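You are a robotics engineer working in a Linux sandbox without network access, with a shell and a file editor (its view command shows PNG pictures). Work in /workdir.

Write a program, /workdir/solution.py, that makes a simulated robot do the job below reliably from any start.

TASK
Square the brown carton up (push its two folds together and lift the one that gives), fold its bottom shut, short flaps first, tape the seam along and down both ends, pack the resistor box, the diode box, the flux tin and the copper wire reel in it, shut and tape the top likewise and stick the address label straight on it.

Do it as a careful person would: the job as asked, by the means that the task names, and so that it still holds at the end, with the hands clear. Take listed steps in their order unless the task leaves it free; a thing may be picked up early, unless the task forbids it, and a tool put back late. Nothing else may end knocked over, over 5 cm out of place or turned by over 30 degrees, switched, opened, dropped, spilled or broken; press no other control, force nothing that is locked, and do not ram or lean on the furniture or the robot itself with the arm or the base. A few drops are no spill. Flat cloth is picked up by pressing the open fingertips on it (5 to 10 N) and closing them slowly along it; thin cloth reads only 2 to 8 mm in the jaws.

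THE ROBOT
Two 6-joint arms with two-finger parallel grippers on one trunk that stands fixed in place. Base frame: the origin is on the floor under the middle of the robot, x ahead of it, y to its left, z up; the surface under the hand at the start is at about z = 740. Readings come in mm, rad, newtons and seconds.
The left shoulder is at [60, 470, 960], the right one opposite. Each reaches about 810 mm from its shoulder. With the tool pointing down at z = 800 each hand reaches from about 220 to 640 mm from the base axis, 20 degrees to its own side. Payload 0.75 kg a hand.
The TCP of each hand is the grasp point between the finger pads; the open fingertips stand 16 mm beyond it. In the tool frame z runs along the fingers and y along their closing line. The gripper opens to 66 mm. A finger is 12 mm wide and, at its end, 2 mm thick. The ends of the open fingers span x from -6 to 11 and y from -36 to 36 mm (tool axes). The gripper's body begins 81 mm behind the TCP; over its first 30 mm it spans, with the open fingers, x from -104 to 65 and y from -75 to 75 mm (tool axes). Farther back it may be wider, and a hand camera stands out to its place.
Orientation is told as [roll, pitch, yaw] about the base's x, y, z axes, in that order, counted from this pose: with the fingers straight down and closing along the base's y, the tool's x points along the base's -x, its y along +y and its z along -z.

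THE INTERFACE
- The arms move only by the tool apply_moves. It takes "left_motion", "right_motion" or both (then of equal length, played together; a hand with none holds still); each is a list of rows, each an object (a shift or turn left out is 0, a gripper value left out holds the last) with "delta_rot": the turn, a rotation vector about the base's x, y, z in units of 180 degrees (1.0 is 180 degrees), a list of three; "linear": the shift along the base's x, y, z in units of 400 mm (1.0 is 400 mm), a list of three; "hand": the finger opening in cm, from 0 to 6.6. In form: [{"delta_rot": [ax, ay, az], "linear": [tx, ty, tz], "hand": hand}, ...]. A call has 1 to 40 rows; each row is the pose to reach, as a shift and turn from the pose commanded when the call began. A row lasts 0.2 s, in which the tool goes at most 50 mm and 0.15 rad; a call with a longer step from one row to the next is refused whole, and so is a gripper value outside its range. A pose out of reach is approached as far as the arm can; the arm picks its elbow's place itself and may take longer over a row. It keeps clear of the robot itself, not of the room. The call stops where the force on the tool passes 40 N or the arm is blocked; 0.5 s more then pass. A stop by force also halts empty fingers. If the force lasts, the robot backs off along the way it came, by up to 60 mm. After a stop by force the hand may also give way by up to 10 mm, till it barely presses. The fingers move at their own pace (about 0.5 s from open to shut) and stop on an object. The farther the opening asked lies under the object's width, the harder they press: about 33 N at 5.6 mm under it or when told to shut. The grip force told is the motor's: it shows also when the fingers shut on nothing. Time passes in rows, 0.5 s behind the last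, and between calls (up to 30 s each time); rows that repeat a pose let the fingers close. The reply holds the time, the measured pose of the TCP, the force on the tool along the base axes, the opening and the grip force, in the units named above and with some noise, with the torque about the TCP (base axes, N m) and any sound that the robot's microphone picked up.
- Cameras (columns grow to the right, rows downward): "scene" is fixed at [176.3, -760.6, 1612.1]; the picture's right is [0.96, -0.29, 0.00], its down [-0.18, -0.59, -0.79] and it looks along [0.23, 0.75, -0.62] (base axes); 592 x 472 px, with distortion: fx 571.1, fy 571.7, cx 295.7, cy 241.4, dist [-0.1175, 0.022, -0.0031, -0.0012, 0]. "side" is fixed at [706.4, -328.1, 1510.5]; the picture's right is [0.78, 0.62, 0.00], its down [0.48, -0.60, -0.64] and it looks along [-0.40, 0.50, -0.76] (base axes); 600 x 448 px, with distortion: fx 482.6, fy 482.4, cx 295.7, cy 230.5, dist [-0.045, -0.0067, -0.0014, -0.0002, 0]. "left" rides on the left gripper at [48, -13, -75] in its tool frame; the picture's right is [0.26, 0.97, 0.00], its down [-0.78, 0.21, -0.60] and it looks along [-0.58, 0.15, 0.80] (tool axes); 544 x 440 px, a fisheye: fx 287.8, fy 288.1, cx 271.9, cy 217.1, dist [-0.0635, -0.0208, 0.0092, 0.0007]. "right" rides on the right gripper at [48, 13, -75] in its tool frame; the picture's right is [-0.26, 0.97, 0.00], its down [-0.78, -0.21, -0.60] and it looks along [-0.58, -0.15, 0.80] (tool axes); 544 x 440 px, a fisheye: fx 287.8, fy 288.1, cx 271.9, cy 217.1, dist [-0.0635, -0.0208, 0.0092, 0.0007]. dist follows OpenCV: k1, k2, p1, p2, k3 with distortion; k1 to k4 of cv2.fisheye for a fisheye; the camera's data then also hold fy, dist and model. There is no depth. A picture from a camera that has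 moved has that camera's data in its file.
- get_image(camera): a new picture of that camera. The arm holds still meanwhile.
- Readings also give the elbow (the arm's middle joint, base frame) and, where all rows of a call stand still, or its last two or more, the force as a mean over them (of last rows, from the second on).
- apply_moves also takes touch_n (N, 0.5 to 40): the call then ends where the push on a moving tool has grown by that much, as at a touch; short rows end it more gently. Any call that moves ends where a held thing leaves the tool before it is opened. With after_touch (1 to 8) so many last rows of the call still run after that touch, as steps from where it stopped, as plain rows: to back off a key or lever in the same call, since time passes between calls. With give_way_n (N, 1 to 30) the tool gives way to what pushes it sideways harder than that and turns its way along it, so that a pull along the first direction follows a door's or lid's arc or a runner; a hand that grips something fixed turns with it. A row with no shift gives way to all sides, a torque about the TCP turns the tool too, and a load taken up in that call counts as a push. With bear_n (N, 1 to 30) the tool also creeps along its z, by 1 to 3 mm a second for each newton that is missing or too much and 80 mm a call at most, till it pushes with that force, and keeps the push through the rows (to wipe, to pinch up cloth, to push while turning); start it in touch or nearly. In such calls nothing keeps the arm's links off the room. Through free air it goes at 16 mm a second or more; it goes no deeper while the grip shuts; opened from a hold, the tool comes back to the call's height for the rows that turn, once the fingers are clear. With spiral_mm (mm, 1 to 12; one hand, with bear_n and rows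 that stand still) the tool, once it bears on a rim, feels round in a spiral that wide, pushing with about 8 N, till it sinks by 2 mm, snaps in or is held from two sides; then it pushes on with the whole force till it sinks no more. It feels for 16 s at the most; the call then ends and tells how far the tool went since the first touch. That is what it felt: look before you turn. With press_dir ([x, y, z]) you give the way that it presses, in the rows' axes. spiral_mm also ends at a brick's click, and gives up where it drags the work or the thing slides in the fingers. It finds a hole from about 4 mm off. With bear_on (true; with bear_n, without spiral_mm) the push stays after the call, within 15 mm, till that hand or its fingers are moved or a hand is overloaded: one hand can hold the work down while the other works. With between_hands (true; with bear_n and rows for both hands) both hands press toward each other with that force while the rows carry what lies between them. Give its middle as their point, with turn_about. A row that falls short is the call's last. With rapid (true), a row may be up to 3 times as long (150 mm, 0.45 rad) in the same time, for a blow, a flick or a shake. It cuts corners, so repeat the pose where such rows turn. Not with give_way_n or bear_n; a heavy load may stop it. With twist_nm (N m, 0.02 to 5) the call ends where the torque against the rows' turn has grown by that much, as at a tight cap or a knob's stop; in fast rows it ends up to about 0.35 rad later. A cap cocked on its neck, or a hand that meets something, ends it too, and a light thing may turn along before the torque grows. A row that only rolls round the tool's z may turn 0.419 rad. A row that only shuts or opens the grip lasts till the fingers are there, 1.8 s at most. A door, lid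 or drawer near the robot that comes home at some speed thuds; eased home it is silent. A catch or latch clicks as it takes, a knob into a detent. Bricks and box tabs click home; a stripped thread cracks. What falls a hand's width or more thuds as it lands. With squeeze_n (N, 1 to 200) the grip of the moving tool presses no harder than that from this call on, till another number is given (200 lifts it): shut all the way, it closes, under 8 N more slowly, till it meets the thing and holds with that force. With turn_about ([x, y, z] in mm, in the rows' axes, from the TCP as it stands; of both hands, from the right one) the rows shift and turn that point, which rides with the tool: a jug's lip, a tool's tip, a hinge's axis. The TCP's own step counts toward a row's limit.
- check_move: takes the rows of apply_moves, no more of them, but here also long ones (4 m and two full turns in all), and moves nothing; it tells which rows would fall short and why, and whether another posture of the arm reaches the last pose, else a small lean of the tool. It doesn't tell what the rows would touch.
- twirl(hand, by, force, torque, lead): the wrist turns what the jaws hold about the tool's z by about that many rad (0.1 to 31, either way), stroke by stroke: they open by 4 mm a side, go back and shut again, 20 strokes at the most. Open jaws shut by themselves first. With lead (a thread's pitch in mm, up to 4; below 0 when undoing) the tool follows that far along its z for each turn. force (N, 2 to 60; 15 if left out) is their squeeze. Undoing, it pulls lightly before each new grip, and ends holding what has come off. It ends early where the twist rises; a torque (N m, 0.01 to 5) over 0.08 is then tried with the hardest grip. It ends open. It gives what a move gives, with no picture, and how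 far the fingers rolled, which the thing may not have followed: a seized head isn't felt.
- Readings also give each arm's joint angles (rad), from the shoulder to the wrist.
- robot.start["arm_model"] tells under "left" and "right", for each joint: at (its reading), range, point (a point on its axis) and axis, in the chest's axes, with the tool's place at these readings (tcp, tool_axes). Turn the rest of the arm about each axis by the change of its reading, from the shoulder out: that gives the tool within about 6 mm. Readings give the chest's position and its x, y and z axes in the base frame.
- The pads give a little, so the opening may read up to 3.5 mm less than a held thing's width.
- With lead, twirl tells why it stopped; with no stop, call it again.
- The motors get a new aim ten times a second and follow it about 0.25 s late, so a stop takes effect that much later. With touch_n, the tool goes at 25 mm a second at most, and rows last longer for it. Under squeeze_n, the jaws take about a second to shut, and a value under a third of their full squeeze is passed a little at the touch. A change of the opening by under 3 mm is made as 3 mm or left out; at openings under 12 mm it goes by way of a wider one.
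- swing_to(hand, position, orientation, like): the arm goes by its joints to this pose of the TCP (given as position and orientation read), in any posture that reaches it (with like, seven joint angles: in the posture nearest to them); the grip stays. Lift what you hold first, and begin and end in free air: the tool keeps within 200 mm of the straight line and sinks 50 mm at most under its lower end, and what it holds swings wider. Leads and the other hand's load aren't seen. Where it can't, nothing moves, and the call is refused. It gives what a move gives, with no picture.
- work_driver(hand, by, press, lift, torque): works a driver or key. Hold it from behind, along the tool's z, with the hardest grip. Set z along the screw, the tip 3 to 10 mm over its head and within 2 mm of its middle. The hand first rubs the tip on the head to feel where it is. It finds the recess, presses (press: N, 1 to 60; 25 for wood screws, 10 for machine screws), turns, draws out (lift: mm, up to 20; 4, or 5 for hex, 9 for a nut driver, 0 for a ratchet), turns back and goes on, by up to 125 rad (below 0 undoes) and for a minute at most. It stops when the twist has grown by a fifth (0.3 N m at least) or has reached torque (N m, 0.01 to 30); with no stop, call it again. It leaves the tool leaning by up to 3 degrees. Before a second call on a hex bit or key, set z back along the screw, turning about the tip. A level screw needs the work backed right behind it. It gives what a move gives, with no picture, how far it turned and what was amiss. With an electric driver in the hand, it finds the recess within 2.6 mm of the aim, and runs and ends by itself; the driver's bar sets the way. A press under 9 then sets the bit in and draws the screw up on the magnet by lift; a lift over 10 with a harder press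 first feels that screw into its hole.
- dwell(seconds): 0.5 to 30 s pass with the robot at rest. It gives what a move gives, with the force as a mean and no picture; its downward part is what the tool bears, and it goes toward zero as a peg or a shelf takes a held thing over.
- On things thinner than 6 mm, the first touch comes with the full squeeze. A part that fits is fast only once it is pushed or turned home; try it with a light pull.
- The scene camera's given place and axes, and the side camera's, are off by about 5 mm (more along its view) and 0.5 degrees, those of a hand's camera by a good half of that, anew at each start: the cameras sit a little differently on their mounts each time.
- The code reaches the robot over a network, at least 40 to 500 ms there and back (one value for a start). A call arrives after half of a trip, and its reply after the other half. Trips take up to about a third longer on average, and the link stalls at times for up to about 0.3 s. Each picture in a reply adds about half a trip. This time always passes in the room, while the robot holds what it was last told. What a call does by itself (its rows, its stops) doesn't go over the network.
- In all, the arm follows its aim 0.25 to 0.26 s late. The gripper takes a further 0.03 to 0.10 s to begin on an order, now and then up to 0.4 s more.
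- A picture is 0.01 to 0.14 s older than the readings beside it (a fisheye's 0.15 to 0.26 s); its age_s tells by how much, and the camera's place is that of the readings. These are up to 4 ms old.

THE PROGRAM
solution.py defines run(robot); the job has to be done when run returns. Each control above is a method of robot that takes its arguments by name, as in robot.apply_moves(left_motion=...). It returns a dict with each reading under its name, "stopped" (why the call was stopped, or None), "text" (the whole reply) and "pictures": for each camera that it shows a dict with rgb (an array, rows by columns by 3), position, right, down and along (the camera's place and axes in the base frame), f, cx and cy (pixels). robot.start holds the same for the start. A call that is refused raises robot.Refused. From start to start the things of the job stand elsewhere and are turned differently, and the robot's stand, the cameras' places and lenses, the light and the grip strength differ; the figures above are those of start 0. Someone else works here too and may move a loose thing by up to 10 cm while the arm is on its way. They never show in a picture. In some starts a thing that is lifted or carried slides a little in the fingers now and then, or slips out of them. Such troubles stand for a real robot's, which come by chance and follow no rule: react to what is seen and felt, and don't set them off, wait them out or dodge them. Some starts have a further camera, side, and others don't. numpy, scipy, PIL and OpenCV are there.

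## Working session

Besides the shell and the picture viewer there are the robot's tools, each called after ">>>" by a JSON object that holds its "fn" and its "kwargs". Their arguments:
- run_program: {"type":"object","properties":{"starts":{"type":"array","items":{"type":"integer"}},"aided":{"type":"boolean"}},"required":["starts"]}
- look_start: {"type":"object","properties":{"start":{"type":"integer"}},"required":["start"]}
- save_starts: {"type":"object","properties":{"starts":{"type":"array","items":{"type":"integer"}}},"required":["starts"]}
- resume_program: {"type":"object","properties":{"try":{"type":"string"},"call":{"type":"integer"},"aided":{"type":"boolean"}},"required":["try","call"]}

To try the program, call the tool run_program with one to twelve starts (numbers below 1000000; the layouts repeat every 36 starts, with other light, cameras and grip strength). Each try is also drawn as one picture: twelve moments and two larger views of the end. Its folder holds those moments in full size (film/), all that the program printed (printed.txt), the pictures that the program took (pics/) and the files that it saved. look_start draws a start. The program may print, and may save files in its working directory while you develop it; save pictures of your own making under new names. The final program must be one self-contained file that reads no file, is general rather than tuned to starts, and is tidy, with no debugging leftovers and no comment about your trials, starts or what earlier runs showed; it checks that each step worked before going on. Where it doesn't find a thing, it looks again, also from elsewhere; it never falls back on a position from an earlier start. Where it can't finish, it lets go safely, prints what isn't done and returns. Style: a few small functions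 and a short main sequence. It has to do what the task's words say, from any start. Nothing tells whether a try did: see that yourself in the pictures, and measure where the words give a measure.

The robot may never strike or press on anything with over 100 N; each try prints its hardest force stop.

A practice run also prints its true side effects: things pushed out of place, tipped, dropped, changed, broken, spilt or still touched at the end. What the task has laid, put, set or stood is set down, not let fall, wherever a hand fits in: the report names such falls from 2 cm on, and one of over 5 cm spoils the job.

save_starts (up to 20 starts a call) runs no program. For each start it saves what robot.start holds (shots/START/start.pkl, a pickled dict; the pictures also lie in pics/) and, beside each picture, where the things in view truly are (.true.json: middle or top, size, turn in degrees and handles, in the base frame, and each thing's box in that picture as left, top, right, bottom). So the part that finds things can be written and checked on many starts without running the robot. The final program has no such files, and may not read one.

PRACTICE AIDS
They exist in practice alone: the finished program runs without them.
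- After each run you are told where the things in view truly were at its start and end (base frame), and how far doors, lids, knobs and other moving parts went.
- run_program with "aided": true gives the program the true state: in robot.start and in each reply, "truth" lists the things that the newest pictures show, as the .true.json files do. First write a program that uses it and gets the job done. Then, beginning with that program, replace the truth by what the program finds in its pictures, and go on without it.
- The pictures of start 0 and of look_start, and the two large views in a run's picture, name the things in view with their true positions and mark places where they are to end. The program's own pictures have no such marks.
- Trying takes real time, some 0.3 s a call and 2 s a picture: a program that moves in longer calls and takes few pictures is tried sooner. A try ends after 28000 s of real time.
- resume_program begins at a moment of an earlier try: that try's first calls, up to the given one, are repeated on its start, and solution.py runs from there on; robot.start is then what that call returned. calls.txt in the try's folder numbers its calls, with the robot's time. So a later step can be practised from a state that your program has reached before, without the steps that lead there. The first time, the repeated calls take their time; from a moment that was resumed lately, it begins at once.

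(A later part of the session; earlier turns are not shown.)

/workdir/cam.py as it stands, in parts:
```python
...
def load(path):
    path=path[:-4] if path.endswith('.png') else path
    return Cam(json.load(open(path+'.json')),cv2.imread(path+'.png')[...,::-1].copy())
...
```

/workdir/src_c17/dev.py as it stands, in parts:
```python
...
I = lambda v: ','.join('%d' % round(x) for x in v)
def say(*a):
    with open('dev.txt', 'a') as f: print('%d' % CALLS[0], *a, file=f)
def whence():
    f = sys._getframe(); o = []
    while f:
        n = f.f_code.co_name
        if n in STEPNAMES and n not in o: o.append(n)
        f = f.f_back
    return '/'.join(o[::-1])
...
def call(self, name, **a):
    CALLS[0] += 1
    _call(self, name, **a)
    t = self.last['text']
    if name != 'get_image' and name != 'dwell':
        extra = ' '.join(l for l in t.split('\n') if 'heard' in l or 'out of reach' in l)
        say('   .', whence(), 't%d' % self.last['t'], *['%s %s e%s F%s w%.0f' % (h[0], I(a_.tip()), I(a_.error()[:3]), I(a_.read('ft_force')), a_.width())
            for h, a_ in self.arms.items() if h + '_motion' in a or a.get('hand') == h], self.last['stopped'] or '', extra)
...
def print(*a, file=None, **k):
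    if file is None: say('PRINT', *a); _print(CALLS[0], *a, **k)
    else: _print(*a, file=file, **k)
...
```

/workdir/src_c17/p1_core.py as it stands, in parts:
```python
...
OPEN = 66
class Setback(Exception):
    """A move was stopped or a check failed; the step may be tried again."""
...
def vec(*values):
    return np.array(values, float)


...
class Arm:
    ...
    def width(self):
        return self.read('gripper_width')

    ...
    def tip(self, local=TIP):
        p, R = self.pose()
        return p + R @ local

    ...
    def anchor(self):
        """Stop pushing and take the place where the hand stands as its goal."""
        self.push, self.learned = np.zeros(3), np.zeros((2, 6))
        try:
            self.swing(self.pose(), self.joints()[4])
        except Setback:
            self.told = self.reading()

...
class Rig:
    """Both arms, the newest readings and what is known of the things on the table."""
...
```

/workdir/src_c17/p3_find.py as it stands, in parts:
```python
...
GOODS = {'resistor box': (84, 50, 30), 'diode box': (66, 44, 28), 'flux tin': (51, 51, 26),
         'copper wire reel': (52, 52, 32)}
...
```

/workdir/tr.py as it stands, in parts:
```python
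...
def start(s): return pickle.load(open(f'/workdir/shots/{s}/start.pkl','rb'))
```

```bash
cd /workdir; cat > src/x6.py <<'E'
_send = Rig.send
RNG = []
DROPS = [0]
def send(self, arms, rows, widths):
    if not RNG: RNG.append(np.random.default_rng(int(abs(self.robot.start['left_position'][0]) * 1000)))
    rng = RNG[0]
    if self.taken and self.taken[0] in arms and len(arms) == 1 and DROPS[0] < 4 and 'put_good_back' not in whence():
        arm = arms[0]
        for k in range(len(rows)):
            if rows[k][0][0][2] > 790 and rng.random() < 0.022:
                _send(self, arms, rows[:k + 1], widths)
                w = arm.width()
                _send(self, arms, [rows[k]] * 3, {arm.hand: min(OPEN, w + 10)})
                _send(self, arms, [rows[k]] * 3, {arm.hand: 0})
                DROPS[0] += 1
                for a in self.arms.values(): a.anchor()
                self.call('get_image', camera='scene')
                T = {t['name']: t for t in self.last['truth']}
                say('INJECT', whence(), 'at', I(arm.tip()), *['%s %s t%s' % (n[:4], I(vec(*T[n]['middle'])), T[n].get('tilt', '')) for n in GOODS if n in T])
                raise Setback('INJECTED slip')
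    _send(self, arms, rows, widths)
Rig.send = send
E
grep -n "tilt\|middle" src/dev.py | cut -c1-260 | head; python3 -c "
import json,glob
d=json.load(open(sorted(glob.glob('/workdir/shots/*/pics/*scene.true.json')+glob.glob('/workdir/shots/*/*scene.true.json'))[0])); print(str(d)[:600])"
```

```text
83:    tilt = np.degrees(np.arccos(min(1, abs((a if lie == 'standing' else u if lie == 'on end' else np.cross(a, u))[2]))))
84:    return carton_at(c, yaw, lie=lie, shear=shear, closed=up == 'top', **flaps, tilt=tilt), T
93:    return t and Place(t['centre'], t['yaw'], tilt=t['tilt']), T
130:    say('TRACE want', I(want), 'roller', I(r), 'axis x%.0f z%.0f' % (np.degrees(A[0, 2]), np.degrees(A[2, 2])), 'lean %.0f' % np.degrees(np.arctan2(-A[0, 0], -A[2, 0])), 'box', I(c[:2]), '%.1f' % yaw, 'gy%d t%d' % (t['yaw'], t['tilt']),
{'time_s': 0.0, 'things': [{'name': 'resistor box', 'centre': [322.0, 143.0, 755.0], 'size': [84.0, 50.0, 30.0], 'yaw': 92.0, 'tilt': 0, 'foot_top_z': [740.0, 770.0], 'box': [223, 276, 255, 315]}, {'name': 'brown carton inside', 'top': [443.0, 332.0, 818.0], 'size': [208.0, 138.0], 'yaw': -81.0}, {'name': 'diode box', 'centre': [362.0, 37.0, 754.0], 'size': [66.0, 44.0, 28.0], 'yaw': -105.0, 'tilt': 0, 'foot_top_z': [740.0, 768.0], 'box': [258, 309, 280, 341]}, {'name': 'flux tin', 'centre': [406.0, -71.0, 753.0], 'size': [51.0, 51.0, 26.0], 'yaw': -173.0, 'tilt': 0, 'foot_top_z': [740.0, 766.
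```

```bash
cd /workdir; sed -i "s/T\[n\]\['middle'\]/T[n]['centre']/" src/x6.py; sed -n 150,169p src/dev.py | cut -c1-200; python3 mk.py quit=20 stop=10 x=x6
```

```text
            CAMS[:] = list(robot.start['pictures'])
            for arm in g.arms.values(): arm.anchor()
        for k, stage in enumerate(STAGES):
            if k < first: continue
            STATES[k] = dict(state(g), stage=k); STATES[k] = pickle.loads(pickle.dumps(STATES[k])); say('STAGE', k, stage, 't%d' % g.last['t'])
            if k == STOP: break
            eval(stage)
        else: g.travel({}); print('DONE t%d' % g.last['t'])
    except (Setback, Unfinished) as what:
        print('Not done:', what, 'stage', k)
        if not QUIT: withdraw(g)
    finally:
        pickle.dump(STATES, open('states.pkl', 'wb')); pickle.dump(LOG, open('log.pkl', 'wb'))
SHUT = ['fold_shorts(g)', 'fold_longs(g)', 'tape(g)']
STAGES = (['calibrate(g)', 'clear_table(g)', 'square_up(g)', 'stand_on_top(g)', 'push_shorts_singly(g)'] + SHUT + ['tip_over(g)', 'stand_on_bottom(g)', 'pack_all(g)'] + SHUT + ['stick_label(g)'])
_withdraw = withdraw
def withdraw(g):
    FAILS.append(1)
    if len(FAILS) == QUIT: raise Unfinished('QUIT')
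    _withdraw(g)
```

```bash
cd /workdir; python3 mk.py quit=20 stop=13 x=x6
```

```text
(no output)
```

>>> {"fn": "run_program", "kwargs": {"starts": [2012,2013,2014,2015,2016,2017,2018,2019,2020,2021], "aided": true}}

```text
start 2012: the program ran to its end; ended at 1533 s after 680 calls; force stops 0; side effects: pc flux was dropped, not set down; pc diodes was dropped, not set down; pc wire was dropped, not set down; diode box was let fall 17 cm into its place; picture: runs/118_start2012/film.png
truly, at the start (base frame, mm): resistor box middle [368.0, 70.0, 755.0], turned 3.0 degrees; brown carton inside top [375.0, 388.0, 818.0], turned -84.0 degrees; diode box middle [467.0, 76.0, 754.0], turned -118.0 degrees; flux tin middle [430.0, -46.0, 753.0], turned 23.0 degrees; copper wire reel middle [313.0, -57.0, 756.0], turned -19.0 degrees; address label middle [575.0, 7.0, 815.0], turned -104.0 degrees; brown carton left bottom flap middle [332.0, 419.0, 748.0], turned to 0.0 degrees (shut 90.0, open 0.0); brown carton front bottom flap middle [331.0, 384.0, 742.0], turned to 0.0 degrees (shut 90.0, open 0.0); brown carton left wall middle [416.0, 427.0, 748.0], turned to 2.0 degrees (shut 90.0, open 0.0); brown carton back bottom flap middle [346.0, 235.0, 751.0], turned to 0.0 degrees (shut 90.0, open 0.0); brown carton left top flap middle [501.0, 436.0, 748.0], turned to 0.0 degrees (shut 90.0, open 0.0); brown carton back wall middle [434.0, 243.0, 751.0], turned to 178.0 degrees (shut 90.0, open 0.0); brown carton front top flap middle [508.0, 401.0, 742.0], turned to 0.0 degrees (shut 90.0, open 0.0); brown carton right bottom flap middle [353.0, 200.0, 744.0], turned to -0.0 degrees (shut 90.0, open 0.0); wiring chart middle [687.0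, -340.0, 894.0], turned -90.0 degrees; brown carton right wall middle [438.0, 208.0, 744.0], turned to 2.0 degrees (shut 90.0, open 0.0)
truly, at the end (base frame, mm): brown carton middle [408.0, 132.0, 792.0], turned -152.0 degrees; resistor box middle [361.0, 158.0, 761.0], turned -60.0 degrees; diode box middle [419.0, 179.0, 761.0], turned 117.0 degrees; flux tin middle [302.0, 209.0, 760.0], turned -161.0 degrees; copper wire reel middle [364.0, 248.0, 762.0], turned -1.0 degrees; address label middle [575.0, 7.0, 815.0], turned -104.0 degrees; brown carton front top flap middle [396.0, 156.0, 870.0], turned to 45.1 degrees (shut 90.0, open 0.0); brown carton right top flap middle [304.0, 165.0, 839.0], turned to 89.8 degrees (shut 90.0, open 0.0); brown carton back top flap middle [343.0, 240.0, 869.0], turned to 46.4 degrees (shut 90.0, open 0.0); brown carton right wall middle [271.0, 145.0, 792.0], turned to 87.5 degrees (shut 90.0, open 0.0); brown carton left top flap middle [435.0, 232.0, 833.0], turned to 99.1 degrees (shut 90.0, open 0.0); brown carton back wall middle [330.0, 264.0, 792.0], turned to 92.5 degrees (shut 90.0, open 0.0); black banana plug middle [329.0, -142.0, 746.0], turned 90.0 degrees; blue banana plug middle [391.0, -139.0, 746.0], turned 90.0 degrees; brown carton left wall middle [468.0, 251.0, 792.0], turned to 87.5 degrees (shut 90.0, open 0.0); brown carton front bottom flap middle [390.0, 166.0, 742.0], turned to 90.0 degrees (shut 90.0, open 0.0)
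truly, parts that move: brown carton left bottom flap turns from 90 (shut) to 0 (open) degrees: 0 at the start, 0 to 164.1 on the way, 89.7 at the end; brown carton front bottom flap turns from 90 (shut) to 0 (open) degrees: 0 at the start, -1.5 to 90.5 on the way, 90 at the end; brown carton left wall turns from 90 (shut) to 0 (open) degrees: 2 at the start, 2 to 135 on the way, 87.5 at the end; brown carton back bottom flap turns from 90 (shut) to 0 (open) degrees: 0 at the start, -8.3 to 90.6 on the way, 90 at the end; brown carton left top flap turns from 90 (shut) to 0 (open) degrees: 0 at the start, -9.6 to 165 on the way, 99.1 at the end; brown carton back wall turns from 90 (shut) to 0 (open) degrees: 178 at the start, 45 to 178 on the way, 92.5 at the end; brown carton front top flap turns from 90 (shut) to 0 (open) degrees: 0 at the start, -98.3 to 89.9 on the way, 45.1 at the end; brown carton right bottom flap turns from 90 (shut) to 0 (open) degrees: -0 at the start, -0 to 166.9 on the way, 89.7 at the end
368 rips [3, 1, 1, 5, 2, 2]
396 bare []
523 pack the goods: INJECTED slip
561 pack the goods: INJECTED slip
597 pack the goods: INJECTED slip

start 2013: the program ran to its end; ended at 1329 s after 700 calls; force stops 0; side effects: pc resistors was dropped, not set down; pc diodes was dropped, not set down; resistor box was let fall 19 cm into its place; diode box was let fall 12 cm into its place; picture: runs/118_start2013/film.png
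truly, at the start (base frame, mm): resistor box middle [318.0, -4.0, 755.0], turned -29.0 degrees; brown carton inside top [310.0, 333.0, 818.0], turned -83.0 degrees; diode box middle [455.0, 51.0, 754.0], turned -118.0 degrees; flux tin middle [536.0, -93.0, 753.0], turned -12.0 degrees; copper wire reel middle [317.0, -107.0, 756.0], turned -8.0 degrees; address label middle [565.0, 20.0, 815.0], turned -91.0 degrees; brown carton right wall middle [376.0, 154.0, 744.0], turned to 2.0 degrees (shut 90.0, open 0.0); brown carton right bottom flap middle [292.0, 144.0, 744.0], turned to -0.0 degrees (shut 90.0, open 0.0); brown carton back wall middle [372.0, 189.0, 751.0], turned to 178.0 degrees (shut 90.0, open 0.0); brown carton back bottom flap middle [284.0, 179.0, 751.0], turned to 0.0 degrees (shut 90.0, open 0.0); brown carton left wall middle [350.0, 373.0, 748.0], turned to 2.0 degrees (shut 90.0, open 0.0); brown carton left top flap middle [434.0, 383.0, 748.0], turned to 0.0 degrees (shut 90.0, open 0.0); blue banana plug middle [391.0, -189.0, 746.0], turned 90.0 degrees; black banana plug middle [329.0, -192.0, 746.0], turned 90.0 degrees; label feeder middle [591.0, 20.0, 777.0], turned -91.0 degrees; brown carton back top flap middle [460.0, 200.0, 751.0], turned to 0.0 degrees (shut 90.0, open 0.0)
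truly, at the end (base frame, mm): brown carton middle [353.0, 212.0, 792.0], turned -175.0 degrees; resistor box middle [342.0, 316.0, 763.0], turned 44.0 degrees; brown carton inside top [346.0, 288.0, 748.0], turned -175.0 degrees; diode box middle [451.0, -106.0, 754.0], turned 120.0 degrees; flux tin middle [484.0, -49.0, 753.0], turned -26.0 degrees; copper wire reel middle [317.0, -107.0, 756.0], turned -8.0 degrees; address label middle [566.0, 20.0, 815.0], turned -91.0 degrees; brown carton left top flap middle [453.0, 298.0, 877.0], turned to 1.1 degrees (shut 90.0, open 0.0); brown carton front top flap middle [355.0, 182.0, 867.0], turned to -52.0 degrees (shut 90.0, open 0.0); brown carton back top flap middle [330.0, 394.0, 866.0], turned to -52.7 degrees (shut 90.0, open 0.0); brown carton left wall middle [454.0, 298.0, 792.0], turned to 87.4 degrees (shut 90.0, open 0.0); brown carton right top flap middle [231.0, 278.0, 877.0], turned to 0.1 degrees (shut 90.0, open 0.0); black banana plug middle [329.0, -192.0, 746.0], turned 90.0 degrees; brown carton back wall middle [333.0, 364.0, 792.0], turned to 92.6 degrees (shut 90.0, open 0.0); blue banana plug middle [391.0, -189.0, 746.0], turned 90.0 degrees; green banana plug middle [298.0, -225.0, 746.0], turned 90.0 degrees
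truly, parts that move: brown carton right wall turns from 90 (shut) to 0 (open) degrees: 2 at the start, 2 to 135 on the way, 87.4 at the end; brown carton right bottom flap turns from 90 (shut) to 0 (open) degrees: -0 at the start, -0 to 170.3 on the way, 90.5 at the end; brown carton back wall turns from 90 (shut) to 0 (open) degrees: 178 at the start, 45 to 178 on the way, 92.6 at the end; brown carton back bottom flap turns from 90 (shut) to 0 (open) degrees: 0 at the start, -7.6 to 90.7 on the way, 90.1 at the end; brown carton left wall turns from 90 (shut) to 0 (open) degrees: 2 at the start, 2 to 135 on the way, 87.4 at the end; brown carton left top flap turns from 90 (shut) to 0 (open) degrees: 0 at the start, -7.8 to 2.5 on the way, 1.1 at the end; brown carton back top flap turns from 90 (shut) to 0 (open) degrees: 0 at the start, -98.1 to 1.5 on the way, -52.7 at the end; brown carton left bottom flap turns from 90 (shut) to 0 (open) degrees: 0 at the start, 0 to 166.4 on the way, 90.6 at the end
108 move the diode box out of the way: INJECTED slip
141 move the diode box out of the way: INJECTED slip
422 rips [4, 1, 1, 5, 2, 2]
453 bare []
541 pack the goods: INJECTED slip
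572 pack the goods: the resistor box is not to be seen
603 pack the goods: the resistor box is not to be seen
634 pack the goods: the resistor box is not to be seen
665 pack the goods: the resistor box is not to be seen
696 pack the goods: the resistor box is not to be seen
700 Not done: pack the goods stage 10

start 2014: the program ran to its end; ended at 1112 s after 588 calls; force stops 0; side effects: pc resistors was dropped, not set down; resistor box was let fall 19 cm into its place; picture: runs/118_start2014/film.png
truly, at the start (base frame, mm): resistor box middle [321.0, 0.0, 755.0], turned -60.0 degrees; brown carton inside top [372.0, 366.0, 818.0], turned -93.0 degrees; diode box middle [425.0, 29.0, 754.0], turned -118.0 degrees; flux tin middle [459.0, -107.0, 753.0], turned 176.0 degrees; copper wire reel middle [382.0, -101.0, 756.0], turned 167.0 degrees; address label middle [565.0, -12.0, 815.0], turned -90.0 degrees; brown carton left wall middle [419.0, 398.0, 748.0], turned to 2.0 degrees (shut 90.0, open 0.0); brown carton left bottom flap middle [334.0, 404.0, 748.0], turned to 0.0 degrees (shut 90.0, open 0.0); brown carton front bottom flap middle [328.0, 369.0, 742.0], turned to 0.0 degrees (shut 90.0, open 0.0); brown carton right bottom flap middle [321.0, 184.0, 744.0], turned to -0.0 degrees (shut 90.0, open 0.0); brown carton left top flap middle [503.0, 393.0, 748.0], turned to 0.0 degrees (shut 90.0, open 0.0); brown carton front top flap middle [505.0, 358.0, 742.0], turned to 0.0 degrees (shut 90.0, open 0.0); brown carton back bottom flap middle [319.0, 219.0, 751.0], turned to 0.0 degrees (shut 90.0, open 0.0); red tape gun middle [433.0, 559.0, 769.0], turned 1.0 degrees; brown carton back wall middle [408.0, 214.0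, 751.0], turned to 178.0 degrees (shut 90.0, open 0.0); black banana plug middle [329.0, -191.0, 746.0], turned 90.0 degrees
truly, at the end (base frame, mm): brown carton middle [359.0, 209.0, 792.0], turned -175.0 degrees; resistor box middle [346.0, 284.0, 762.0], turned 42.0 degrees; brown carton inside top [352.0, 285.0, 748.0], turned -175.0 degrees; diode box middle [425.0, 29.0, 754.0], turned -118.0 degrees; flux tin middle [459.0, -107.0, 753.0], turned 176.0 degrees; copper wire reel middle [382.0, -101.0, 756.0], turned 167.0 degrees; address label middle [565.0, -12.0, 815.0], turned -90.0 degrees; brown carton left top flap middle [460.0, 295.0, 877.0], turned to 0.4 degrees (shut 90.0, open 0.0); brown carton front top flap middle [362.0, 179.0, 866.0], turned to -52.6 degrees (shut 90.0, open 0.0); brown carton back top flap middle [336.0, 392.0, 866.0], turned to -52.6 degrees (shut 90.0, open 0.0); brown carton left wall middle [460.0, 296.0, 792.0], turned to 87.4 degrees (shut 90.0, open 0.0); brown carton right top flap middle [237.0, 275.0, 877.0], turned to 0.1 degrees (shut 90.0, open 0.0); black banana plug middle [329.0, -191.0, 746.0], turned 90.0 degrees; brown carton back wall middle [338.0, 361.0, 792.0], turned to 92.6 degrees (shut 90.0, open 0.0); blue banana plug middle [391.0, -188.0, 746.0], turned 90.0 degrees; brown carton left bottom flap middle [422.0, 290.0, 746.0], turned to 90.0 degrees (shut 90.0, open 0.0)
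truly, parts that move: brown carton left wall turns from 90 (shut) to 0 (open) degrees: 2 at the start, 2 to 135 on the way, 87.4 at the end; brown carton left bottom flap turns from 90 (shut) to 0 (open) degrees: 0 at the start, 0 to 165.5 on the way, 90 at the end; brown carton front bottom flap turns from 90 (shut) to 0 (open) degrees: 0 at the start, -1.5 to 90.5 on the way, 90.3 at the end; brown carton right bottom flap turns from 90 (shut) to 0 (open) degrees: -0 at the start, -0 to 165 on the way, 90 at the end; brown carton left top flap turns from 90 (shut) to 0 (open) degrees: 0 at the start, -9 to 0.5 on the way, 0.4 at the end; brown carton front top flap turns from 90 (shut) to 0 (open) degrees: 0 at the start, -98 to 4.6 on the way, -52.6 at the end; brown carton back bottom flap turns from 90 (shut) to 0 (open) degrees: 0 at the start, -7.9 to 90.6 on the way, 90 at the end; brown carton back wall turns from 90 (shut) to 0 (open) degrees: 178 at the start, 45 to 178 on the way, 92.6 at the end
308 rips [3, 1, 2, 5, 2, 2]
336 bare []
429 pack the goods: INJECTED slip
460 pack the goods: the resistor box is not to be seen
491 pack the goods: the resistor box is not to be seen
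522 pack the goods: the resistor box is not to be seen
553 pack the goods: the resistor box is not to be seen
584 pack the goods: the resistor box is not to be seen
588 Not done: pack the goods stage 10

start 2015: the program ran to its end; ended at 1759 s after 827 calls; force stops 0; side effects: pc resistors was dropped, not set down; resistor box was let fall 14 cm into its place; picture: runs/118_start2015/film.png
truly, at the start (base frame, mm): resistor box middle [300.0, 16.0, 755.0], turned -114.0 degrees; brown carton inside top [382.0, 325.0, 818.0], turned -84.0 degrees; diode box middle [432.0, -15.0, 754.0], turned -75.0 degrees; flux tin middle [415.0, -111.0, 753.0], turned -58.0 degrees; copper wire reel middle [317.0, -85.0, 756.0], turned -82.0 degrees; address label middle [550.0, 10.0, 815.0], turned -85.0 degrees; brown carton left wall middle [422.0, 364.0, 748.0], turned to 2.0 degrees (shut 90.0, open 0.0); brown carton left bottom flap middle [338.0, 356.0, 748.0], turned to 0.0 degrees (shut 90.0, open 0.0); brown carton front bottom flap middle [338.0, 321.0, 742.0], turned to 0.0 degrees (shut 90.0, open 0.0); brown carton left top flap middle [507.0, 373.0, 748.0], turned to 0.0 degrees (shut 90.0, open 0.0); red tape gun middle [492.0, 546.0, 769.0], turned 4.0 degrees; brown carton front top flap middle [514.0, 339.0, 742.0], turned to 0.0 degrees (shut 90.0, open 0.0); brown carton right bottom flap middle [360.0, 137.0, 744.0], turned to -0.0 degrees (shut 90.0, open 0.0); brown carton back bottom flap middle [353.0, 171.0, 751.0], turned to 0.0 degrees (shut 90.0, open 0.0); black banana plug middle [329.0, -192.0, 746.0], turned 90.0 degrees; blue banana plug middle [391.0, -189.0, 746.0], turned 90.0 degrees
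truly, at the end (base frame, mm): brown carton middle [399.0, 119.0, 792.0], turned -151.0 degrees; resistor box middle [328.0, 117.0, 762.0], turned -143.0 degrees; diode box middle [410.0, 166.0, 761.0], turned -63.0 degrees; flux tin middle [312.0, 205.0, 759.0], turned 121.0 degrees; copper wire reel middle [358.0, 231.0, 762.0], turned 13.0 degrees; address label middle [550.0, 10.0, 815.0], turned -85.0 degrees; brown carton right top flap middle [295.0, 151.0, 840.0], turned to 88.3 degrees (shut 90.0, open 0.0); brown carton front top flap middle [386.0, 142.0, 871.0], turned to 43.9 degrees (shut 90.0, open 0.0); brown carton back top flap middle [334.0, 227.0, 869.0], turned to 46.6 degrees (shut 90.0, open 0.0); brown carton right wall middle [262.0, 132.0, 792.0], turned to 88.1 degrees (shut 90.0, open 0.0); brown carton left top flap middle [425.0, 219.0, 834.0], turned to 98.4 degrees (shut 90.0, open 0.0); brown carton back wall middle [321.0, 251.0, 792.0], turned to 91.9 degrees (shut 90.0, open 0.0); brown carton front bottom flap middle [380.0, 152.0, 742.0], turned to 90.0 degrees (shut 90.0, open 0.0); black banana plug middle [329.0, -192.0, 746.0], turned 90.0 degrees; brown carton left wall middle [458.0, 238.0, 792.0], turned to 88.1 degrees (shut 90.0, open 0.0); green banana plug middle [298.0, -225.0, 746.0], turned 90.0 degrees
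truly, parts that move: brown carton left wall turns from 90 (shut) to 0 (open) degrees: 2 at the start, 2 to 135 on the way, 88.1 at the end; brown carton left bottom flap turns from 90 (shut) to 0 (open) degrees: 0 at the start, 0 to 162.8 on the way, 89.7 at the end; brown carton front bottom flap turns from 90 (shut) to 0 (open) degrees: 0 at the start, -1.5 to 90.5 on the way, 90 at the end; brown carton left top flap turns from 90 (shut) to 0 (open) degrees: 0 at the start, -6.9 to 163.9 on the way, 98.4 at the end; brown carton front top flap turns from 90 (shut) to 0 (open) degrees: 0 at the start, -93.5 to 87 on the way, 43.9 at the end; brown carton right bottom flap turns from 90 (shut) to 0 (open) degrees: -0 at the start, -0 to 162 on the way, 89.7 at the end; brown carton back bottom flap turns from 90 (shut) to 0 (open) degrees: 0 at the start, -6.9 to 90.5 on the way, 90 at the end; brown carton right wall turns from 90 (shut) to 0 (open) degrees: 2 at the start, 2 to 135 on the way, 88.1 at the end
103 move the resistor box out of the way: INJECTED slip
366 rips [4, 1, 2, 5, 2, 3]
396 bare []
489 pack the goods: INJECTED slip
527 pack the goods: INJECTED slip
562 pack the goods: INJECTED slip
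630 pack the goods: stopped in row 5 (left hand): the held thing left the tool; the commanded pose is now the measured one

start 2016: the program ran to its end; ended at 351 s after 183 calls; force stops 0; side effects: pc diodes was dropped, not set down; diode box was let fall 11 cm into its place; picture: runs/118_start2016/film.png
truly, at the start (base frame, mm): resistor box middle [322.0, 143.0, 755.0], turned 92.0 degrees; brown carton inside top [443.0, 332.0, 818.0], turned -81.0 degrees; diode box middle [362.0, 37.0, 754.0], turned -105.0 degrees; flux tin middle [406.0, -71.0, 753.0], turned -173.0 degrees; copper wire reel middle [324.0, -79.0, 756.0], turned 95.0 degrees; address label middle [490.0, -16.0, 815.0], turned -94.0 degrees; brown carton left bottom flap middle [398.0, 360.0, 748.0], turned to 0.0 degrees (shut 90.0, open 0.0); brown carton front bottom flap middle [400.0, 325.0, 742.0], turned to 0.0 degrees (shut 90.0, open 0.0); brown carton left wall middle [482.0, 373.0, 748.0], turned to 2.0 degrees (shut 90.0, open 0.0); red tape gun middle [452.0, 548.0, 769.0], turned 3.0 degrees; black banana plug middle [329.0, -192.0, 746.0], turned 90.0 degrees; label feeder middle [516.0, -18.0, 777.0], turned -94.0 degrees; blue banana plug middle [391.0, -189.0, 746.0], turned 90.0 degrees; green banana plug middle [298.0, -225.0, 746.0], turned 90.0 degrees; brown carton left top flap middle [566.0, 386.0, 748.0], turned to 0.0 degrees (shut 90.0, open 0.0); brown carton right bottom flap middle [432.0, 143.0, 744.0], turned to -0.0 degrees (shut 90.0, open 0.0)
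truly, at the end (base frame, mm): resistor box middle [322.0, 143.0, 755.0], turned 92.0 degrees; brown carton inside top [443.0, 332.0, 818.0], turned -81.0 degrees; diode box middle [380.0, 10.0, 754.0], turned -56.0 degrees; flux tin middle [406.0, -71.0, 753.0], turned -173.0 degrees; copper wire reel middle [324.0, -79.0, 756.0], turned 95.0 degrees; address label middle [490.0, -16.0, 815.0], turned -94.0 degrees; label feeder middle [516.0, -18.0, 777.0], turned -94.0 degrees; brown carton right bottom flap middle [432.0, 143.0, 744.0], turned to -0.0 degrees (shut 90.0, open 0.0); brown carton back bottom flap middle [422.0, 177.0, 751.0], turned to 0.0 degrees (shut 90.0, open 0.0); blue banana plug middle [391.0, -189.0, 746.0], turned 90.0 degrees; black banana plug middle [329.0, -192.0, 746.0], turned 90.0 degrees; brown carton back wall middle [510.0, 190.0, 751.0], turned to 178.0 degrees (shut 90.0, open 0.0); yellow banana plug middle [422.0, -223.0, 746.0], turned 90.0 degrees; red banana plug middle [360.0, -227.0, 746.0], turned 90.0 degrees; green banana plug middle [298.0, -225.0, 746.0], turned 90.0 degrees; brown carton back top flap middle [598.0, 204.0, 751.0], turned to 0.0 degrees (shut 90.0, open 0.0)
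truly, parts that move: brown carton left bottom flap turns from 90 (shut) to 0 (open) degrees: 0 at the start, 0 to 0 on the way, 0 at the end; brown carton front bottom flap turns from 90 (shut) to 0 (open) degrees: 0 at the start, 0 to 0 on the way, 0 at the end; brown carton left wall turns from 90 (shut) to 0 (open) degrees: 2 at the start, 2 to 2 on the way, 2 at the end; brown carton left top flap turns from 90 (shut) to 0 (open) degrees: 0 at the start, 0 to 0 on the way, 0 at the end; brown carton right bottom flap turns from 90 (shut) to 0 (open) degrees: -0 at the start, -0 to -0 on the way, -0 at the end; brown carton back bottom flap turns from 90 (shut) to 0 (open) degrees: 0 at the start, 0 to 0 on the way, 0 at the end; brown carton back wall turns from 90 (shut) to 0 (open) degrees: 178 at the start, 178 to 178 on the way, 178 at the end; brown carton back top flap turns from 90 (shut) to 0 (open) degrees: 0 at the start, 0 to 0 on the way, 0 at the end
109 move the diode box out of the way: INJECTED slip
140 move the diode box out of the way: INJECTED slip
179 move the diode box out of the way: INJECTED slip
183 Not done: move the diode box out of the way stage 1

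start 2017: the program ran to its end; ended at 1332 s after 670 calls; force stops 0; side effects: resistor box was let fall 3 cm into its place; picture: runs/118_start2017/film.png
truly, at the start (base frame, mm): resistor box middle [595.0, 183.0, 755.0], turned -86.0 degrees; brown carton inside top [376.0, 333.0, 818.0], turned -88.0 degrees; diode box middle [393.0, -93.0, 754.0], turned -174.0 degrees; flux tin middle [307.0, 23.0, 753.0], turned -7.0 degrees; copper wire reel middle [471.0, 22.0, 756.0], turned -63.0 degrees; address label middle [575.0, -29.0, 815.0], turned -92.0 degrees; brown carton left bottom flap middle [335.0, 367.0, 748.0], turned to 0.0 degrees (shut 90.0, open 0.0); brown carton left wall middle [420.0, 370.0, 748.0], turned to 2.0 degrees (shut 90.0, open 0.0); brown carton front bottom flap middle [332.0, 332.0, 742.0], turned to 0.0 degrees (shut 90.0, open 0.0); brown carton left top flap middle [505.0, 372.0, 748.0], turned to 0.0 degrees (shut 90.0, open 0.0); brown carton front top flap middle [510.0, 337.0, 742.0], turned to 0.0 degrees (shut 90.0, open 0.0); wiring chart middle [687.0, -390.0, 894.0], turned -90.0 degrees; red tape gun middle [498.0, 543.0, 769.0], turned -2.0 degrees; brown carton back bottom flap middle [336.0, 182.0, 751.0], turned to 0.0 degrees (shut 90.0, open 0.0); brown carton back wall middle [425.0, 185.0, 751.0], turned to 178.0 degrees (shut 90.0, open 0.0); brown carton back top flap middle [514.0, 187.0, 751.0], turned to 0.0 degrees (shut 90.0, open 0.0)
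truly, at the end (base frame, mm): brown carton middle [403.0, 120.0, 792.0], turned -153.0 degrees; resistor box middle [352.0, 145.0, 762.0], turned -62.0 degrees; flux tin middle [313.0, 205.0, 760.0], turned 94.0 degrees; copper wire reel middle [362.0, 230.0, 762.0], turned 41.0 degrees; address label middle [575.0, -29.0, 815.0], turned -92.0 degrees; brown carton front top flap middle [391.0, 144.0, 870.0], turned to 44.4 degrees (shut 90.0, open 0.0); brown carton right top flap middle [298.0, 154.0, 835.0], turned to 96.9 degrees (shut 90.0, open 0.0); brown carton back top flap middle [339.0, 229.0, 869.0], turned to 46.7 degrees (shut 90.0, open 0.0); brown carton right wall middle [265.0, 135.0, 792.0], turned to 87.4 degrees (shut 90.0, open 0.0); brown carton left top flap middle [431.0, 219.0, 834.0], turned to 97.3 degrees (shut 90.0, open 0.0); brown carton back wall middle [327.0, 253.0, 792.0], turned to 92.6 degrees (shut 90.0, open 0.0); brown carton front bottom flap middle [385.0, 154.0, 742.0], turned to 90.0 degrees (shut 90.0, open 0.0); brown carton left wall middle [464.0, 238.0, 792.0], turned to 87.4 degrees (shut 90.0, open 0.0); blue banana plug middle [391.0, -189.0, 746.0], turned 90.0 degrees; brown carton back bottom flap middle [344.0, 219.0, 742.0], turned to 90.0 degrees (shut 90.0, open 0.0); red banana plug middle [360.0, -227.0, 746.0], turned 90.0 degrees
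truly, parts that move: brown carton left bottom flap turns from 90 (shut) to 0 (open) degrees: 0 at the start, 0 to 163.9 on the way, 89.7 at the end; brown carton left wall turns from 90 (shut) to 0 (open) degrees: 2 at the start, 2 to 135 on the way, 87.4 at the end; brown carton front bottom flap turns from 90 (shut) to 0 (open) degrees: 0 at the start, -2.6 to 90.5 on the way, 90 at the end; brown carton left top flap turns from 90 (shut) to 0 (open) degrees: 0 at the start, -7.7 to 165.6 on the way, 97.3 at the end; brown carton front top flap turns from 90 (shut) to 0 (open) degrees: 0 at the start, -95.9 to 88.5 on the way, 44.4 at the end; brown carton back bottom flap turns from 90 (shut) to 0 (open) degrees: 0 at the start, -6.9 to 90.6 on the way, 90 at the end; brown carton back wall turns from 90 (shut) to 0 (open) degrees: 178 at the start, 45 to 178 on the way, 92.6 at the end; brown carton back top flap turns from 90 (shut) to 0 (open) degrees: 0 at the start, -96.2 to 90.5 on the way, 46.7 at the end
343 rips [4, 1, 2, 5, 1, 2]
373 bare []
474 pack the goods: INJECTED slip

start 2018: the program ran to its end; ended at 1655 s after 842 calls; force stops 0; side effects: none; picture: runs/118_start2018/film.png
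truly, at the start (base frame, mm): resistor box middle [321.0, 31.0, 755.0], turned 27.0 degrees; brown carton inside top [405.0, 357.0, 818.0], turned -88.0 degrees; diode box middle [442.0, 46.0, 754.0], turned -68.0 degrees; flux tin middle [444.0, -86.0, 753.0], turned -33.0 degrees; copper wire reel middle [354.0, -105.0, 756.0], turned 40.0 degrees; address label middle [545.0, -37.0, 815.0], turned -79.0 degrees; brown carton front bottom flap middle [360.0, 355.0, 742.0], turned to 0.0 degrees (shut 90.0, open 0.0); brown carton left bottom flap middle [363.0, 391.0, 748.0], turned to 0.0 degrees (shut 90.0, open 0.0); brown carton left wall middle [448.0, 393.0, 748.0], turned to 2.0 degrees (shut 90.0, open 0.0); brown carton back bottom flap middle [364.0, 206.0, 751.0], turned to 0.0 degrees (shut 90.0, open 0.0); brown carton back wall middle [453.0, 208.0, 751.0], turned to 178.0 degrees (shut 90.0, open 0.0); brown carton left top flap middle [533.0, 395.0, 748.0], turned to 0.0 degrees (shut 90.0, open 0.0); brown carton front top flap middle [538.0, 360.0, 742.0], turned to 0.0 degrees (shut 90.0, open 0.0); brown carton back top flap middle [542.0, 210.0, 751.0], turned to 0.0 degrees (shut 90.0, open 0.0); red tape gun middle [456.0, 549.0, 769.0], turned -1.0 degrees; black banana plug middle [329.0, -192.0, 746.0], turned 90.0 degrees
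truly, at the end (base frame, mm): brown carton middle [411.0, 126.0, 792.0], turned -136.0 degrees; resistor box middle [350.0, 129.0, 762.0], turned 135.0 degrees; diode box middle [406.0, 171.0, 760.0], turned -46.0 degrees; flux tin middle [301.0, 183.0, 760.0], turned 135.0 degrees; copper wire reel middle [337.0, 221.0, 762.0], turned -123.0 degrees; address label middle [545.0, -37.0, 815.0], turned -79.0 degrees; brown carton right top flap middle [301.0, 129.0, 834.0], turned to 97.1 degrees (shut 90.0, open 0.0); brown carton front top flap middle [394.0, 144.0, 872.0], turned to 40.2 degrees (shut 90.0, open 0.0); brown carton back top flap middle [320.0, 212.0, 868.0], turned to 48.4 degrees (shut 90.0, open 0.0); brown carton right wall middle [275.0, 102.0, 792.0], turned to 87.5 degrees (shut 90.0, open 0.0); brown carton left top flap middle [410.0, 230.0, 833.0], turned to 98.7 degrees (shut 90.0, open 0.0); brown carton right bottom flap middle [301.0, 130.0, 745.0], turned to 89.7 degrees (shut 90.0, open 0.0); brown carton back wall middle [300.0, 233.0, 792.0], turned to 92.5 degrees (shut 90.0, open 0.0); brown carton left wall middle [436.0, 257.0, 792.0], turned to 87.5 degrees (shut 90.0, open 0.0); black banana plug middle [329.0, -192.0, 746.0], turned 90.0 degrees; brown carton front bottom flap middle [384.0, 154.0, 742.0], turned to 90.0 degrees (shut 90.0, open 0.0)
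truly, parts that move: brown carton front bottom flap turns from 90 (shut) to 0 (open) degrees: 0 at the start, -2.9 to 90.5 on the way, 90 at the end; brown carton left bottom flap turns from 90 (shut) to 0 (open) degrees: 0 at the start, 0 to 165.9 on the way, 89.7 at the end; brown carton left wall turns from 90 (shut) to 0 (open) degrees: 2 at the start, 2 to 135 on the way, 87.5 at the end; brown carton back bottom flap turns from 90 (shut) to 0 (open) degrees: 0 at the start, -8.3 to 90.7 on the way, 90 at the end; brown carton back wall turns from 90 (shut) to 0 (open) degrees: 178 at the start, 45 to 178 on the way, 92.5 at the end; brown carton left top flap turns from 90 (shut) to 0 (open) degrees: 0 at the start, -9.4 to 167.9 on the way, 98.7 at the end; brown carton front top flap turns from 90 (shut) to 0 (open) degrees: 0 at the start, -111.4 to 90.5 on the way, 40.2 at the end; brown carton back top flap turns from 90 (shut) to 0 (open) degrees: 0 at the start, -98.9 to 90.5 on the way, 48.4 at the end
104 move the resistor box out of the way: INJECTED slip
153 move the diode box out of the way: INJECTED slip
190 move the diode box out of the way: INJECTED slip
444 rips [3, 1, 3, 5, 2, 2]
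474 bare []
569 pack the goods: INJECTED slip
819 fold the long flaps: they spring back

start 2019: the program ran to its end; ended at 517 s after 282 calls; force stops 3, the hardest at 43 N; side effects: none; picture: runs/118_start2019/film.png
truly, at the start (base frame, mm): resistor box middle [330.0, 0.0, 755.0], turned -151.0 degrees; brown carton inside top [414.0, 334.0, 818.0], turned -96.0 degrees; diode box middle [479.0, 16.0, 754.0], turned -110.0 degrees; flux tin middle [473.0, -76.0, 753.0], turned 138.0 degrees; copper wire reel middle [341.0, -102.0, 756.0], turned 139.0 degrees; address label middle [584.0, -27.0, 815.0], turned -84.0 degrees; brown carton front bottom flap middle [370.0, 339.0, 742.0], turned to 0.0 degrees (shut 90.0, open 0.0); brown carton left bottom flap middle [377.0, 373.0, 748.0], turned to 0.0 degrees (shut 90.0, open 0.0); brown carton back bottom flap middle [354.0, 190.0, 751.0], turned to 0.0 degrees (shut 90.0, open 0.0); brown carton left wall middle [462.0, 364.0, 748.0], turned to 2.0 degrees (shut 90.0, open 0.0); brown carton back wall middle [442.0, 180.0, 751.0], turned to 178.0 degrees (shut 90.0, open 0.0); brown carton right bottom flap middle [354.0, 154.0, 744.0], turned to -0.0 degrees (shut 90.0, open 0.0); brown carton right wall middle [438.0, 145.0, 744.0], turned to 2.0 degrees (shut 90.0, open 0.0); brown carton left top flap middle [546.0, 355.0, 748.0], turned to 0.0 degrees (shut 90.0, open 0.0); brown carton front top flap middle [546.0, 320.0, 742.0], turned to 0.0 degrees (shut 90.0, open 0.0); brown carton back top flap middle [531.0, 171.0, 751.0], turned to 0.0 degrees (shut 90.0, open 0.0)
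truly, at the end (base frame, mm): resistor box middle [412.0, -97.0, 755.0], turned 90.0 degrees; brown carton inside top [321.0, 353.0, 818.0], turned -89.0 degrees; diode box middle [448.0, -3.0, 754.0], turned -91.0 degrees; flux tin middle [473.0, -76.0, 753.0], turned 138.0 degrees; copper wire reel middle [341.0, -102.0, 756.0], turned 139.0 degrees; address label middle [584.0, -27.0, 815.0], turned -84.0 degrees; red tape gun middle [457.0, 565.0, 769.0], turned -5.0 degrees; brown carton left wall middle [365.0, 389.0, 748.0], turned to 2.0 degrees (shut 90.0, open 0.0); brown carton left top flap middle [450.0, 391.0, 748.0], turned to 0.0 degrees (shut 90.0, open 0.0); brown carton left bottom flap middle [280.0, 387.0, 748.0], turned to 0.0 degrees (shut 90.0, open 0.0); brown carton right wall middle [370.0, 169.0, 744.0], turned to 2.0 degrees (shut 90.0, open 0.0); brown carton right top flap middle [455.0, 171.0, 744.0], turned to 0.0 degrees (shut 90.0, open 0.0); brown carton right bottom flap middle [285.0, 167.0, 744.0], turned to 0.1 degrees (shut 90.0, open 0.0); brown carton back wall middle [369.0, 204.0, 751.0], turned to 178.0 degrees (shut 90.0, open 0.0); brown carton front top flap middle [455.0, 356.0, 742.0], turned to 0.1 degrees (shut 90.0, open 0.0); brown carton front bottom flap middle [277.0, 352.0, 742.0], turned to 0.1 degrees (shut 90.0, open 0.0)
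truly, parts that move: brown carton front bottom flap turns from 90 (shut) to 0 (open) degrees: 0 at the start, 0 to 0.1 on the way, 0.1 at the end; brown carton left bottom flap turns from 90 (shut) to 0 (open) degrees: 0 at the start, 0 to 0 on the way, 0 at the end; brown carton back bottom flap turns from 90 (shut) to 0 (open) degrees: 0 at the start, 0 to 0 on the way, 0 at the end; brown carton left wall turns from 90 (shut) to 0 (open) degrees: 2 at the start, 2 to 2 on the way, 2 at the end; brown carton back wall turns from 90 (shut) to 0 (open) degrees: 178 at the start, 178 to 178 on the way, 178 at the end; brown carton right bottom flap turns from 90 (shut) to 0 (open) degrees: -0 at the start, -0 to 0.1 on the way, 0.1 at the end; brown carton right wall turns from 90 (shut) to 0 (open) degrees: 2 at the start, 2 to 2 on the way, 2 at the end; brown carton left top flap turns from 90 (shut) to 0 (open) degrees: 0 at the start, 0 to 0 on the way, 0 at the end
144 move the diode box out of the way: INJECTED slip
202 square the carton up: stopped in row 5 (left hand): the force on the tool passed its limit at 43 N (the readings are from after the stop); the commanded pose is now the measured one
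221 square the carton up: stopped in row 5 (left hand): the force on the tool passed its limit at 43 N (the readings are from after the stop); the commanded pose is now the measured one
270 square the carton up: stopped in row 2 (left hand): the force on the tool passed its limit at 42 N (the readings are from after the stop); the commanded pose is now the measured one
282 Not done: square the carton up stage 2

start 2020: the program ran to its end; ended at 1595 s after 748 calls; force stops 0; side effects: pc diodes was dropped, not set down; diode box was let fall 19 cm into its place; picture: runs/118_start2020/film.png
truly, at the start (base frame, mm): resistor box middle [323.0, 25.0, 755.0], turned 44.0 degrees; brown carton inside top [478.0, 351.0, 818.0], turned -113.0 degrees; diode box middle [432.0, 20.0, 754.0], turned -8.0 degrees; flux tin middle [405.0, -76.0, 753.0], turned 132.0 degrees; copper wire reel middle [312.0, -112.0, 756.0], turned -17.0 degrees; address label middle [579.0, -29.0, 815.0], turned -86.0 degrees; brown carton back bottom flap middle [378.0, 231.0, 751.0], turned to 0.0 degrees (shut 90.0, open 0.0); black banana plug middle [329.0, -191.0, 746.0], turned 90.0 degrees; blue banana plug middle [391.0, -188.0, 746.0], turned 90.0 degrees; brown carton front bottom flap middle [437.0, 369.0, 742.0], turned to 0.0 degrees (shut 90.0, open 0.0); brown carton left bottom flap middle [454.0, 399.0, 748.0], turned to 0.0 degrees (shut 90.0, open 0.0); brown carton right bottom flap middle [368.0, 197.0, 744.0], turned to -0.0 degrees (shut 90.0, open 0.0); red banana plug middle [360.0, -226.0, 746.0], turned 90.0 degrees; brown carton back wall middle [460.0, 196.0, 751.0], turned to 178.0 degrees (shut 90.0, open 0.0); green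 banana plug middle [298.0, -224.0, 746.0], turned 90.0 degrees; yellow banana plug middle [422.0, -222.0, 746.0], turned 90.0 degrees
truly, at the end (base frame, mm): brown carton middle [350.0, 218.0, 792.0], turned -176.0 degrees; resistor box middle [310.0, 263.0, 762.0], turned -86.0 degrees; brown carton inside top [345.0, 294.0, 748.0], turned -176.0 degrees; diode box middle [433.0, 112.0, 754.0], turned -43.0 degrees; flux tin middle [297.0, 337.0, 760.0], turned -114.0 degrees; copper wire reel middle [366.0, 342.0, 763.0], turned 99.0 degrees; address label middle [579.0, -29.0, 815.0], turned -86.0 degrees; brown carton left top flap middle [453.0, 302.0, 877.0], turned to 0.2 degrees (shut 90.0, open 0.0); brown carton front top flap middle [352.0, 189.0, 868.0], turned to -49.6 degrees (shut 90.0, open 0.0); brown carton back top flap middle [331.0, 400.0, 867.0], turned to -51.6 degrees (shut 90.0, open 0.0); brown carton left wall middle [453.0, 302.0, 792.0], turned to 87.4 degrees (shut 90.0, open 0.0); brown carton right top flap middle [230.0, 286.0, 877.0], turned to 0.0 degrees (shut 90.0, open 0.0); black banana plug middle [329.0, -191.0, 746.0], turned 90.0 degrees; brown carton back wall middle [333.0, 370.0, 792.0], turned to 92.6 degrees (shut 90.0, open 0.0); blue banana plug middle [391.0, -188.0, 746.0], turned 90.0 degrees; green banana plug middle [298.0, -224.0, 746.0], turned 90.0 degrees
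truly, parts that move: brown carton back bottom flap turns from 90 (shut) to 0 (open) degrees: 0 at the start, -6.6 to 90.6 on the way, 90 at the end; brown carton front bottom flap turns from 90 (shut) to 0 (open) degrees: 0 at the start, -3 to 90.5 on the way, 90.2 at the end; brown carton left bottom flap turns from 90 (shut) to 0 (open) degrees: 0 at the start, 0 to 159.9 on the way, 89.9 at the end; brown carton right bottom flap turns from 90 (shut) to 0 (open) degrees: -0 at the start, -0 to 165.2 on the way, 89.9 at the end; brown carton back wall turns from 90 (shut) to 0 (open) degrees: 178 at the start, 45 to 178 on the way, 92.6 at the end; brown carton right wall turns from 90 (shut) to 0 (open) degrees: 2 at the start, 2 to 135 on the way, 87.4 at the end; brown carton right top flap turns from 90 (shut) to 0 (open) degrees: -0 at the start, -0 to -0 on the way, 0 at the end; brown carton back top flap turns from 90 (shut) to 0 (open) degrees: 0 at the start, -95.4 to 5.1 on the way, -51.6 at the end
334 rips [3, 1, 2, 5, 2, 3]
365 bare []
460 pack the goods: INJECTED slip
536 pack the goods: INJECTED slip
607 pack the goods: INJECTED slip
682 pack the goods: INJECTED slip
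713 pack the goods: the diode box is not to be seen
744 pack the goods: the diode box is not to be seen
748 Not done: pack the goods stage 10

start 2021: the program ran to its end; ended at 1747 s after 821 calls; force stops 0; side effects: none; picture: runs/118_start2021/film.png
truly, at the start (base frame, mm): resistor box middle [307.0, 37.0, 755.0], turned -112.0 degrees; brown carton inside top [440.0, 340.0, 818.0], turned -86.0 degrees; diode box middle [459.0, 19.0, 754.0], turned -171.0 degrees; flux tin middle [458.0, -87.0, 753.0], turned 157.0 degrees; copper wire reel middle [367.0, -69.0, 756.0], turned -128.0 degrees; address label middle [551.0, -7.0, 815.0], turned -94.0 degrees; blue banana plug middle [391.0, -189.0, 746.0], turned 90.0 degrees; black banana plug middle [329.0, -192.0, 746.0], turned 90.0 degrees; brown carton right bottom flap middle [412.0, 153.0, 744.0], turned to -0.0 degrees (shut 90.0, open 0.0); label feeder middle [577.0, -9.0, 777.0], turned -94.0 degrees; red banana plug middle [360.0, -227.0, 746.0], turned 90.0 degrees; green banana plug middle [298.0, -225.0, 746.0], turned 90.0 degrees; yellow banana plug middle [422.0, -223.0, 746.0], turned 90.0 degrees; brown carton back bottom flap middle [406.0, 188.0, 751.0], turned to 0.0 degrees (shut 90.0, open 0.0); brown carton right wall middle [497.0, 158.0, 744.0], turned to 2.0 degrees (shut 90.0, open 0.0); brown carton left bottom flap middle [398.0, 372.0, 748.0], turned to 0.0 degrees (shut 90.0, open 0.0)
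truly, at the end (base frame, mm): brown carton middle [407.0, 126.0, 792.0], turned -151.0 degrees; resistor box middle [357.0, 151.0, 761.0], turned -56.0 degrees; diode box middle [415.0, 172.0, 760.0], turned 121.0 degrees; flux tin middle [318.0, 210.0, 760.0], turned -51.0 degrees; copper wire reel middle [365.0, 239.0, 762.0], turned -23.0 degrees; address label middle [551.0, -7.0, 815.0], turned -94.0 degrees; brown carton front top flap middle [395.0, 149.0, 870.0], turned to 44.3 degrees (shut 90.0, open 0.0); brown carton right top flap middle [302.0, 158.0, 836.0], turned to 94.7 degrees (shut 90.0, open 0.0); brown carton back top flap middle [341.0, 233.0, 869.0], turned to 46.4 degrees (shut 90.0, open 0.0); brown carton right wall middle [269.0, 138.0, 792.0], turned to 87.4 degrees (shut 90.0, open 0.0); brown carton left top flap middle [434.0, 226.0, 834.0], turned to 97.6 degrees (shut 90.0, open 0.0); brown carton back wall middle [328.0, 258.0, 792.0], turned to 92.6 degrees (shut 90.0, open 0.0); brown carton front bottom flap middle [389.0, 159.0, 742.0], turned to 90.0 degrees (shut 90.0, open 0.0); brown carton left wall middle [466.0, 245.0, 792.0], turned to 87.4 degrees (shut 90.0, open 0.0); black banana plug middle [329.0, -192.0, 746.0], turned 90.0 degrees; blue banana plug middle [391.0, -189.0, 746.0], turned 90.0 degrees
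truly, parts that move: brown carton right bottom flap turns from 90 (shut) to 0 (open) degrees: -0 at the start, -0 to 163.8 on the way, 89.7 at the end; brown carton back bottom flap turns from 90 (shut) to 0 (open) degrees: 0 at the start, -5.6 to 90.5 on the way, 90 at the end; brown carton right wall turns from 90 (shut) to 0 (open) degrees: 2 at the start, 2 to 135 on the way, 87.4 at the end; brown carton left bottom flap turns from 90 (shut) to 0 (open) degrees: 0 at the start, 0 to 163.8 on the way, 89.7 at the end; brown carton back wall turns from 90 (shut) to 0 (open) degrees: 178 at the start, 45 to 178 on the way, 92.6 at the end; brown carton front bottom flap turns from 90 (shut) to 0 (open) degrees: 0 at the start, -1.6 to 90.5 on the way, 90 at the end; brown carton left wall turns from 90 (shut) to 0 (open) degrees: 2 at the start, 2 to 135 on the way, 87.4 at the end; brown carton right top flap turns from 90 (shut) to 0 (open) degrees: -0 at the start, -0 to 162 on the way, 94.7 at the end
318 rips [2, 6, 1, 2, 5, 1, 1, 1]
346 bare []
434 pack the goods: INJECTED slip
471 pack the goods: INJECTED slip
540 pack the goods: INJECTED slip
675 move the diode box out of the way: INJECTED slip
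```

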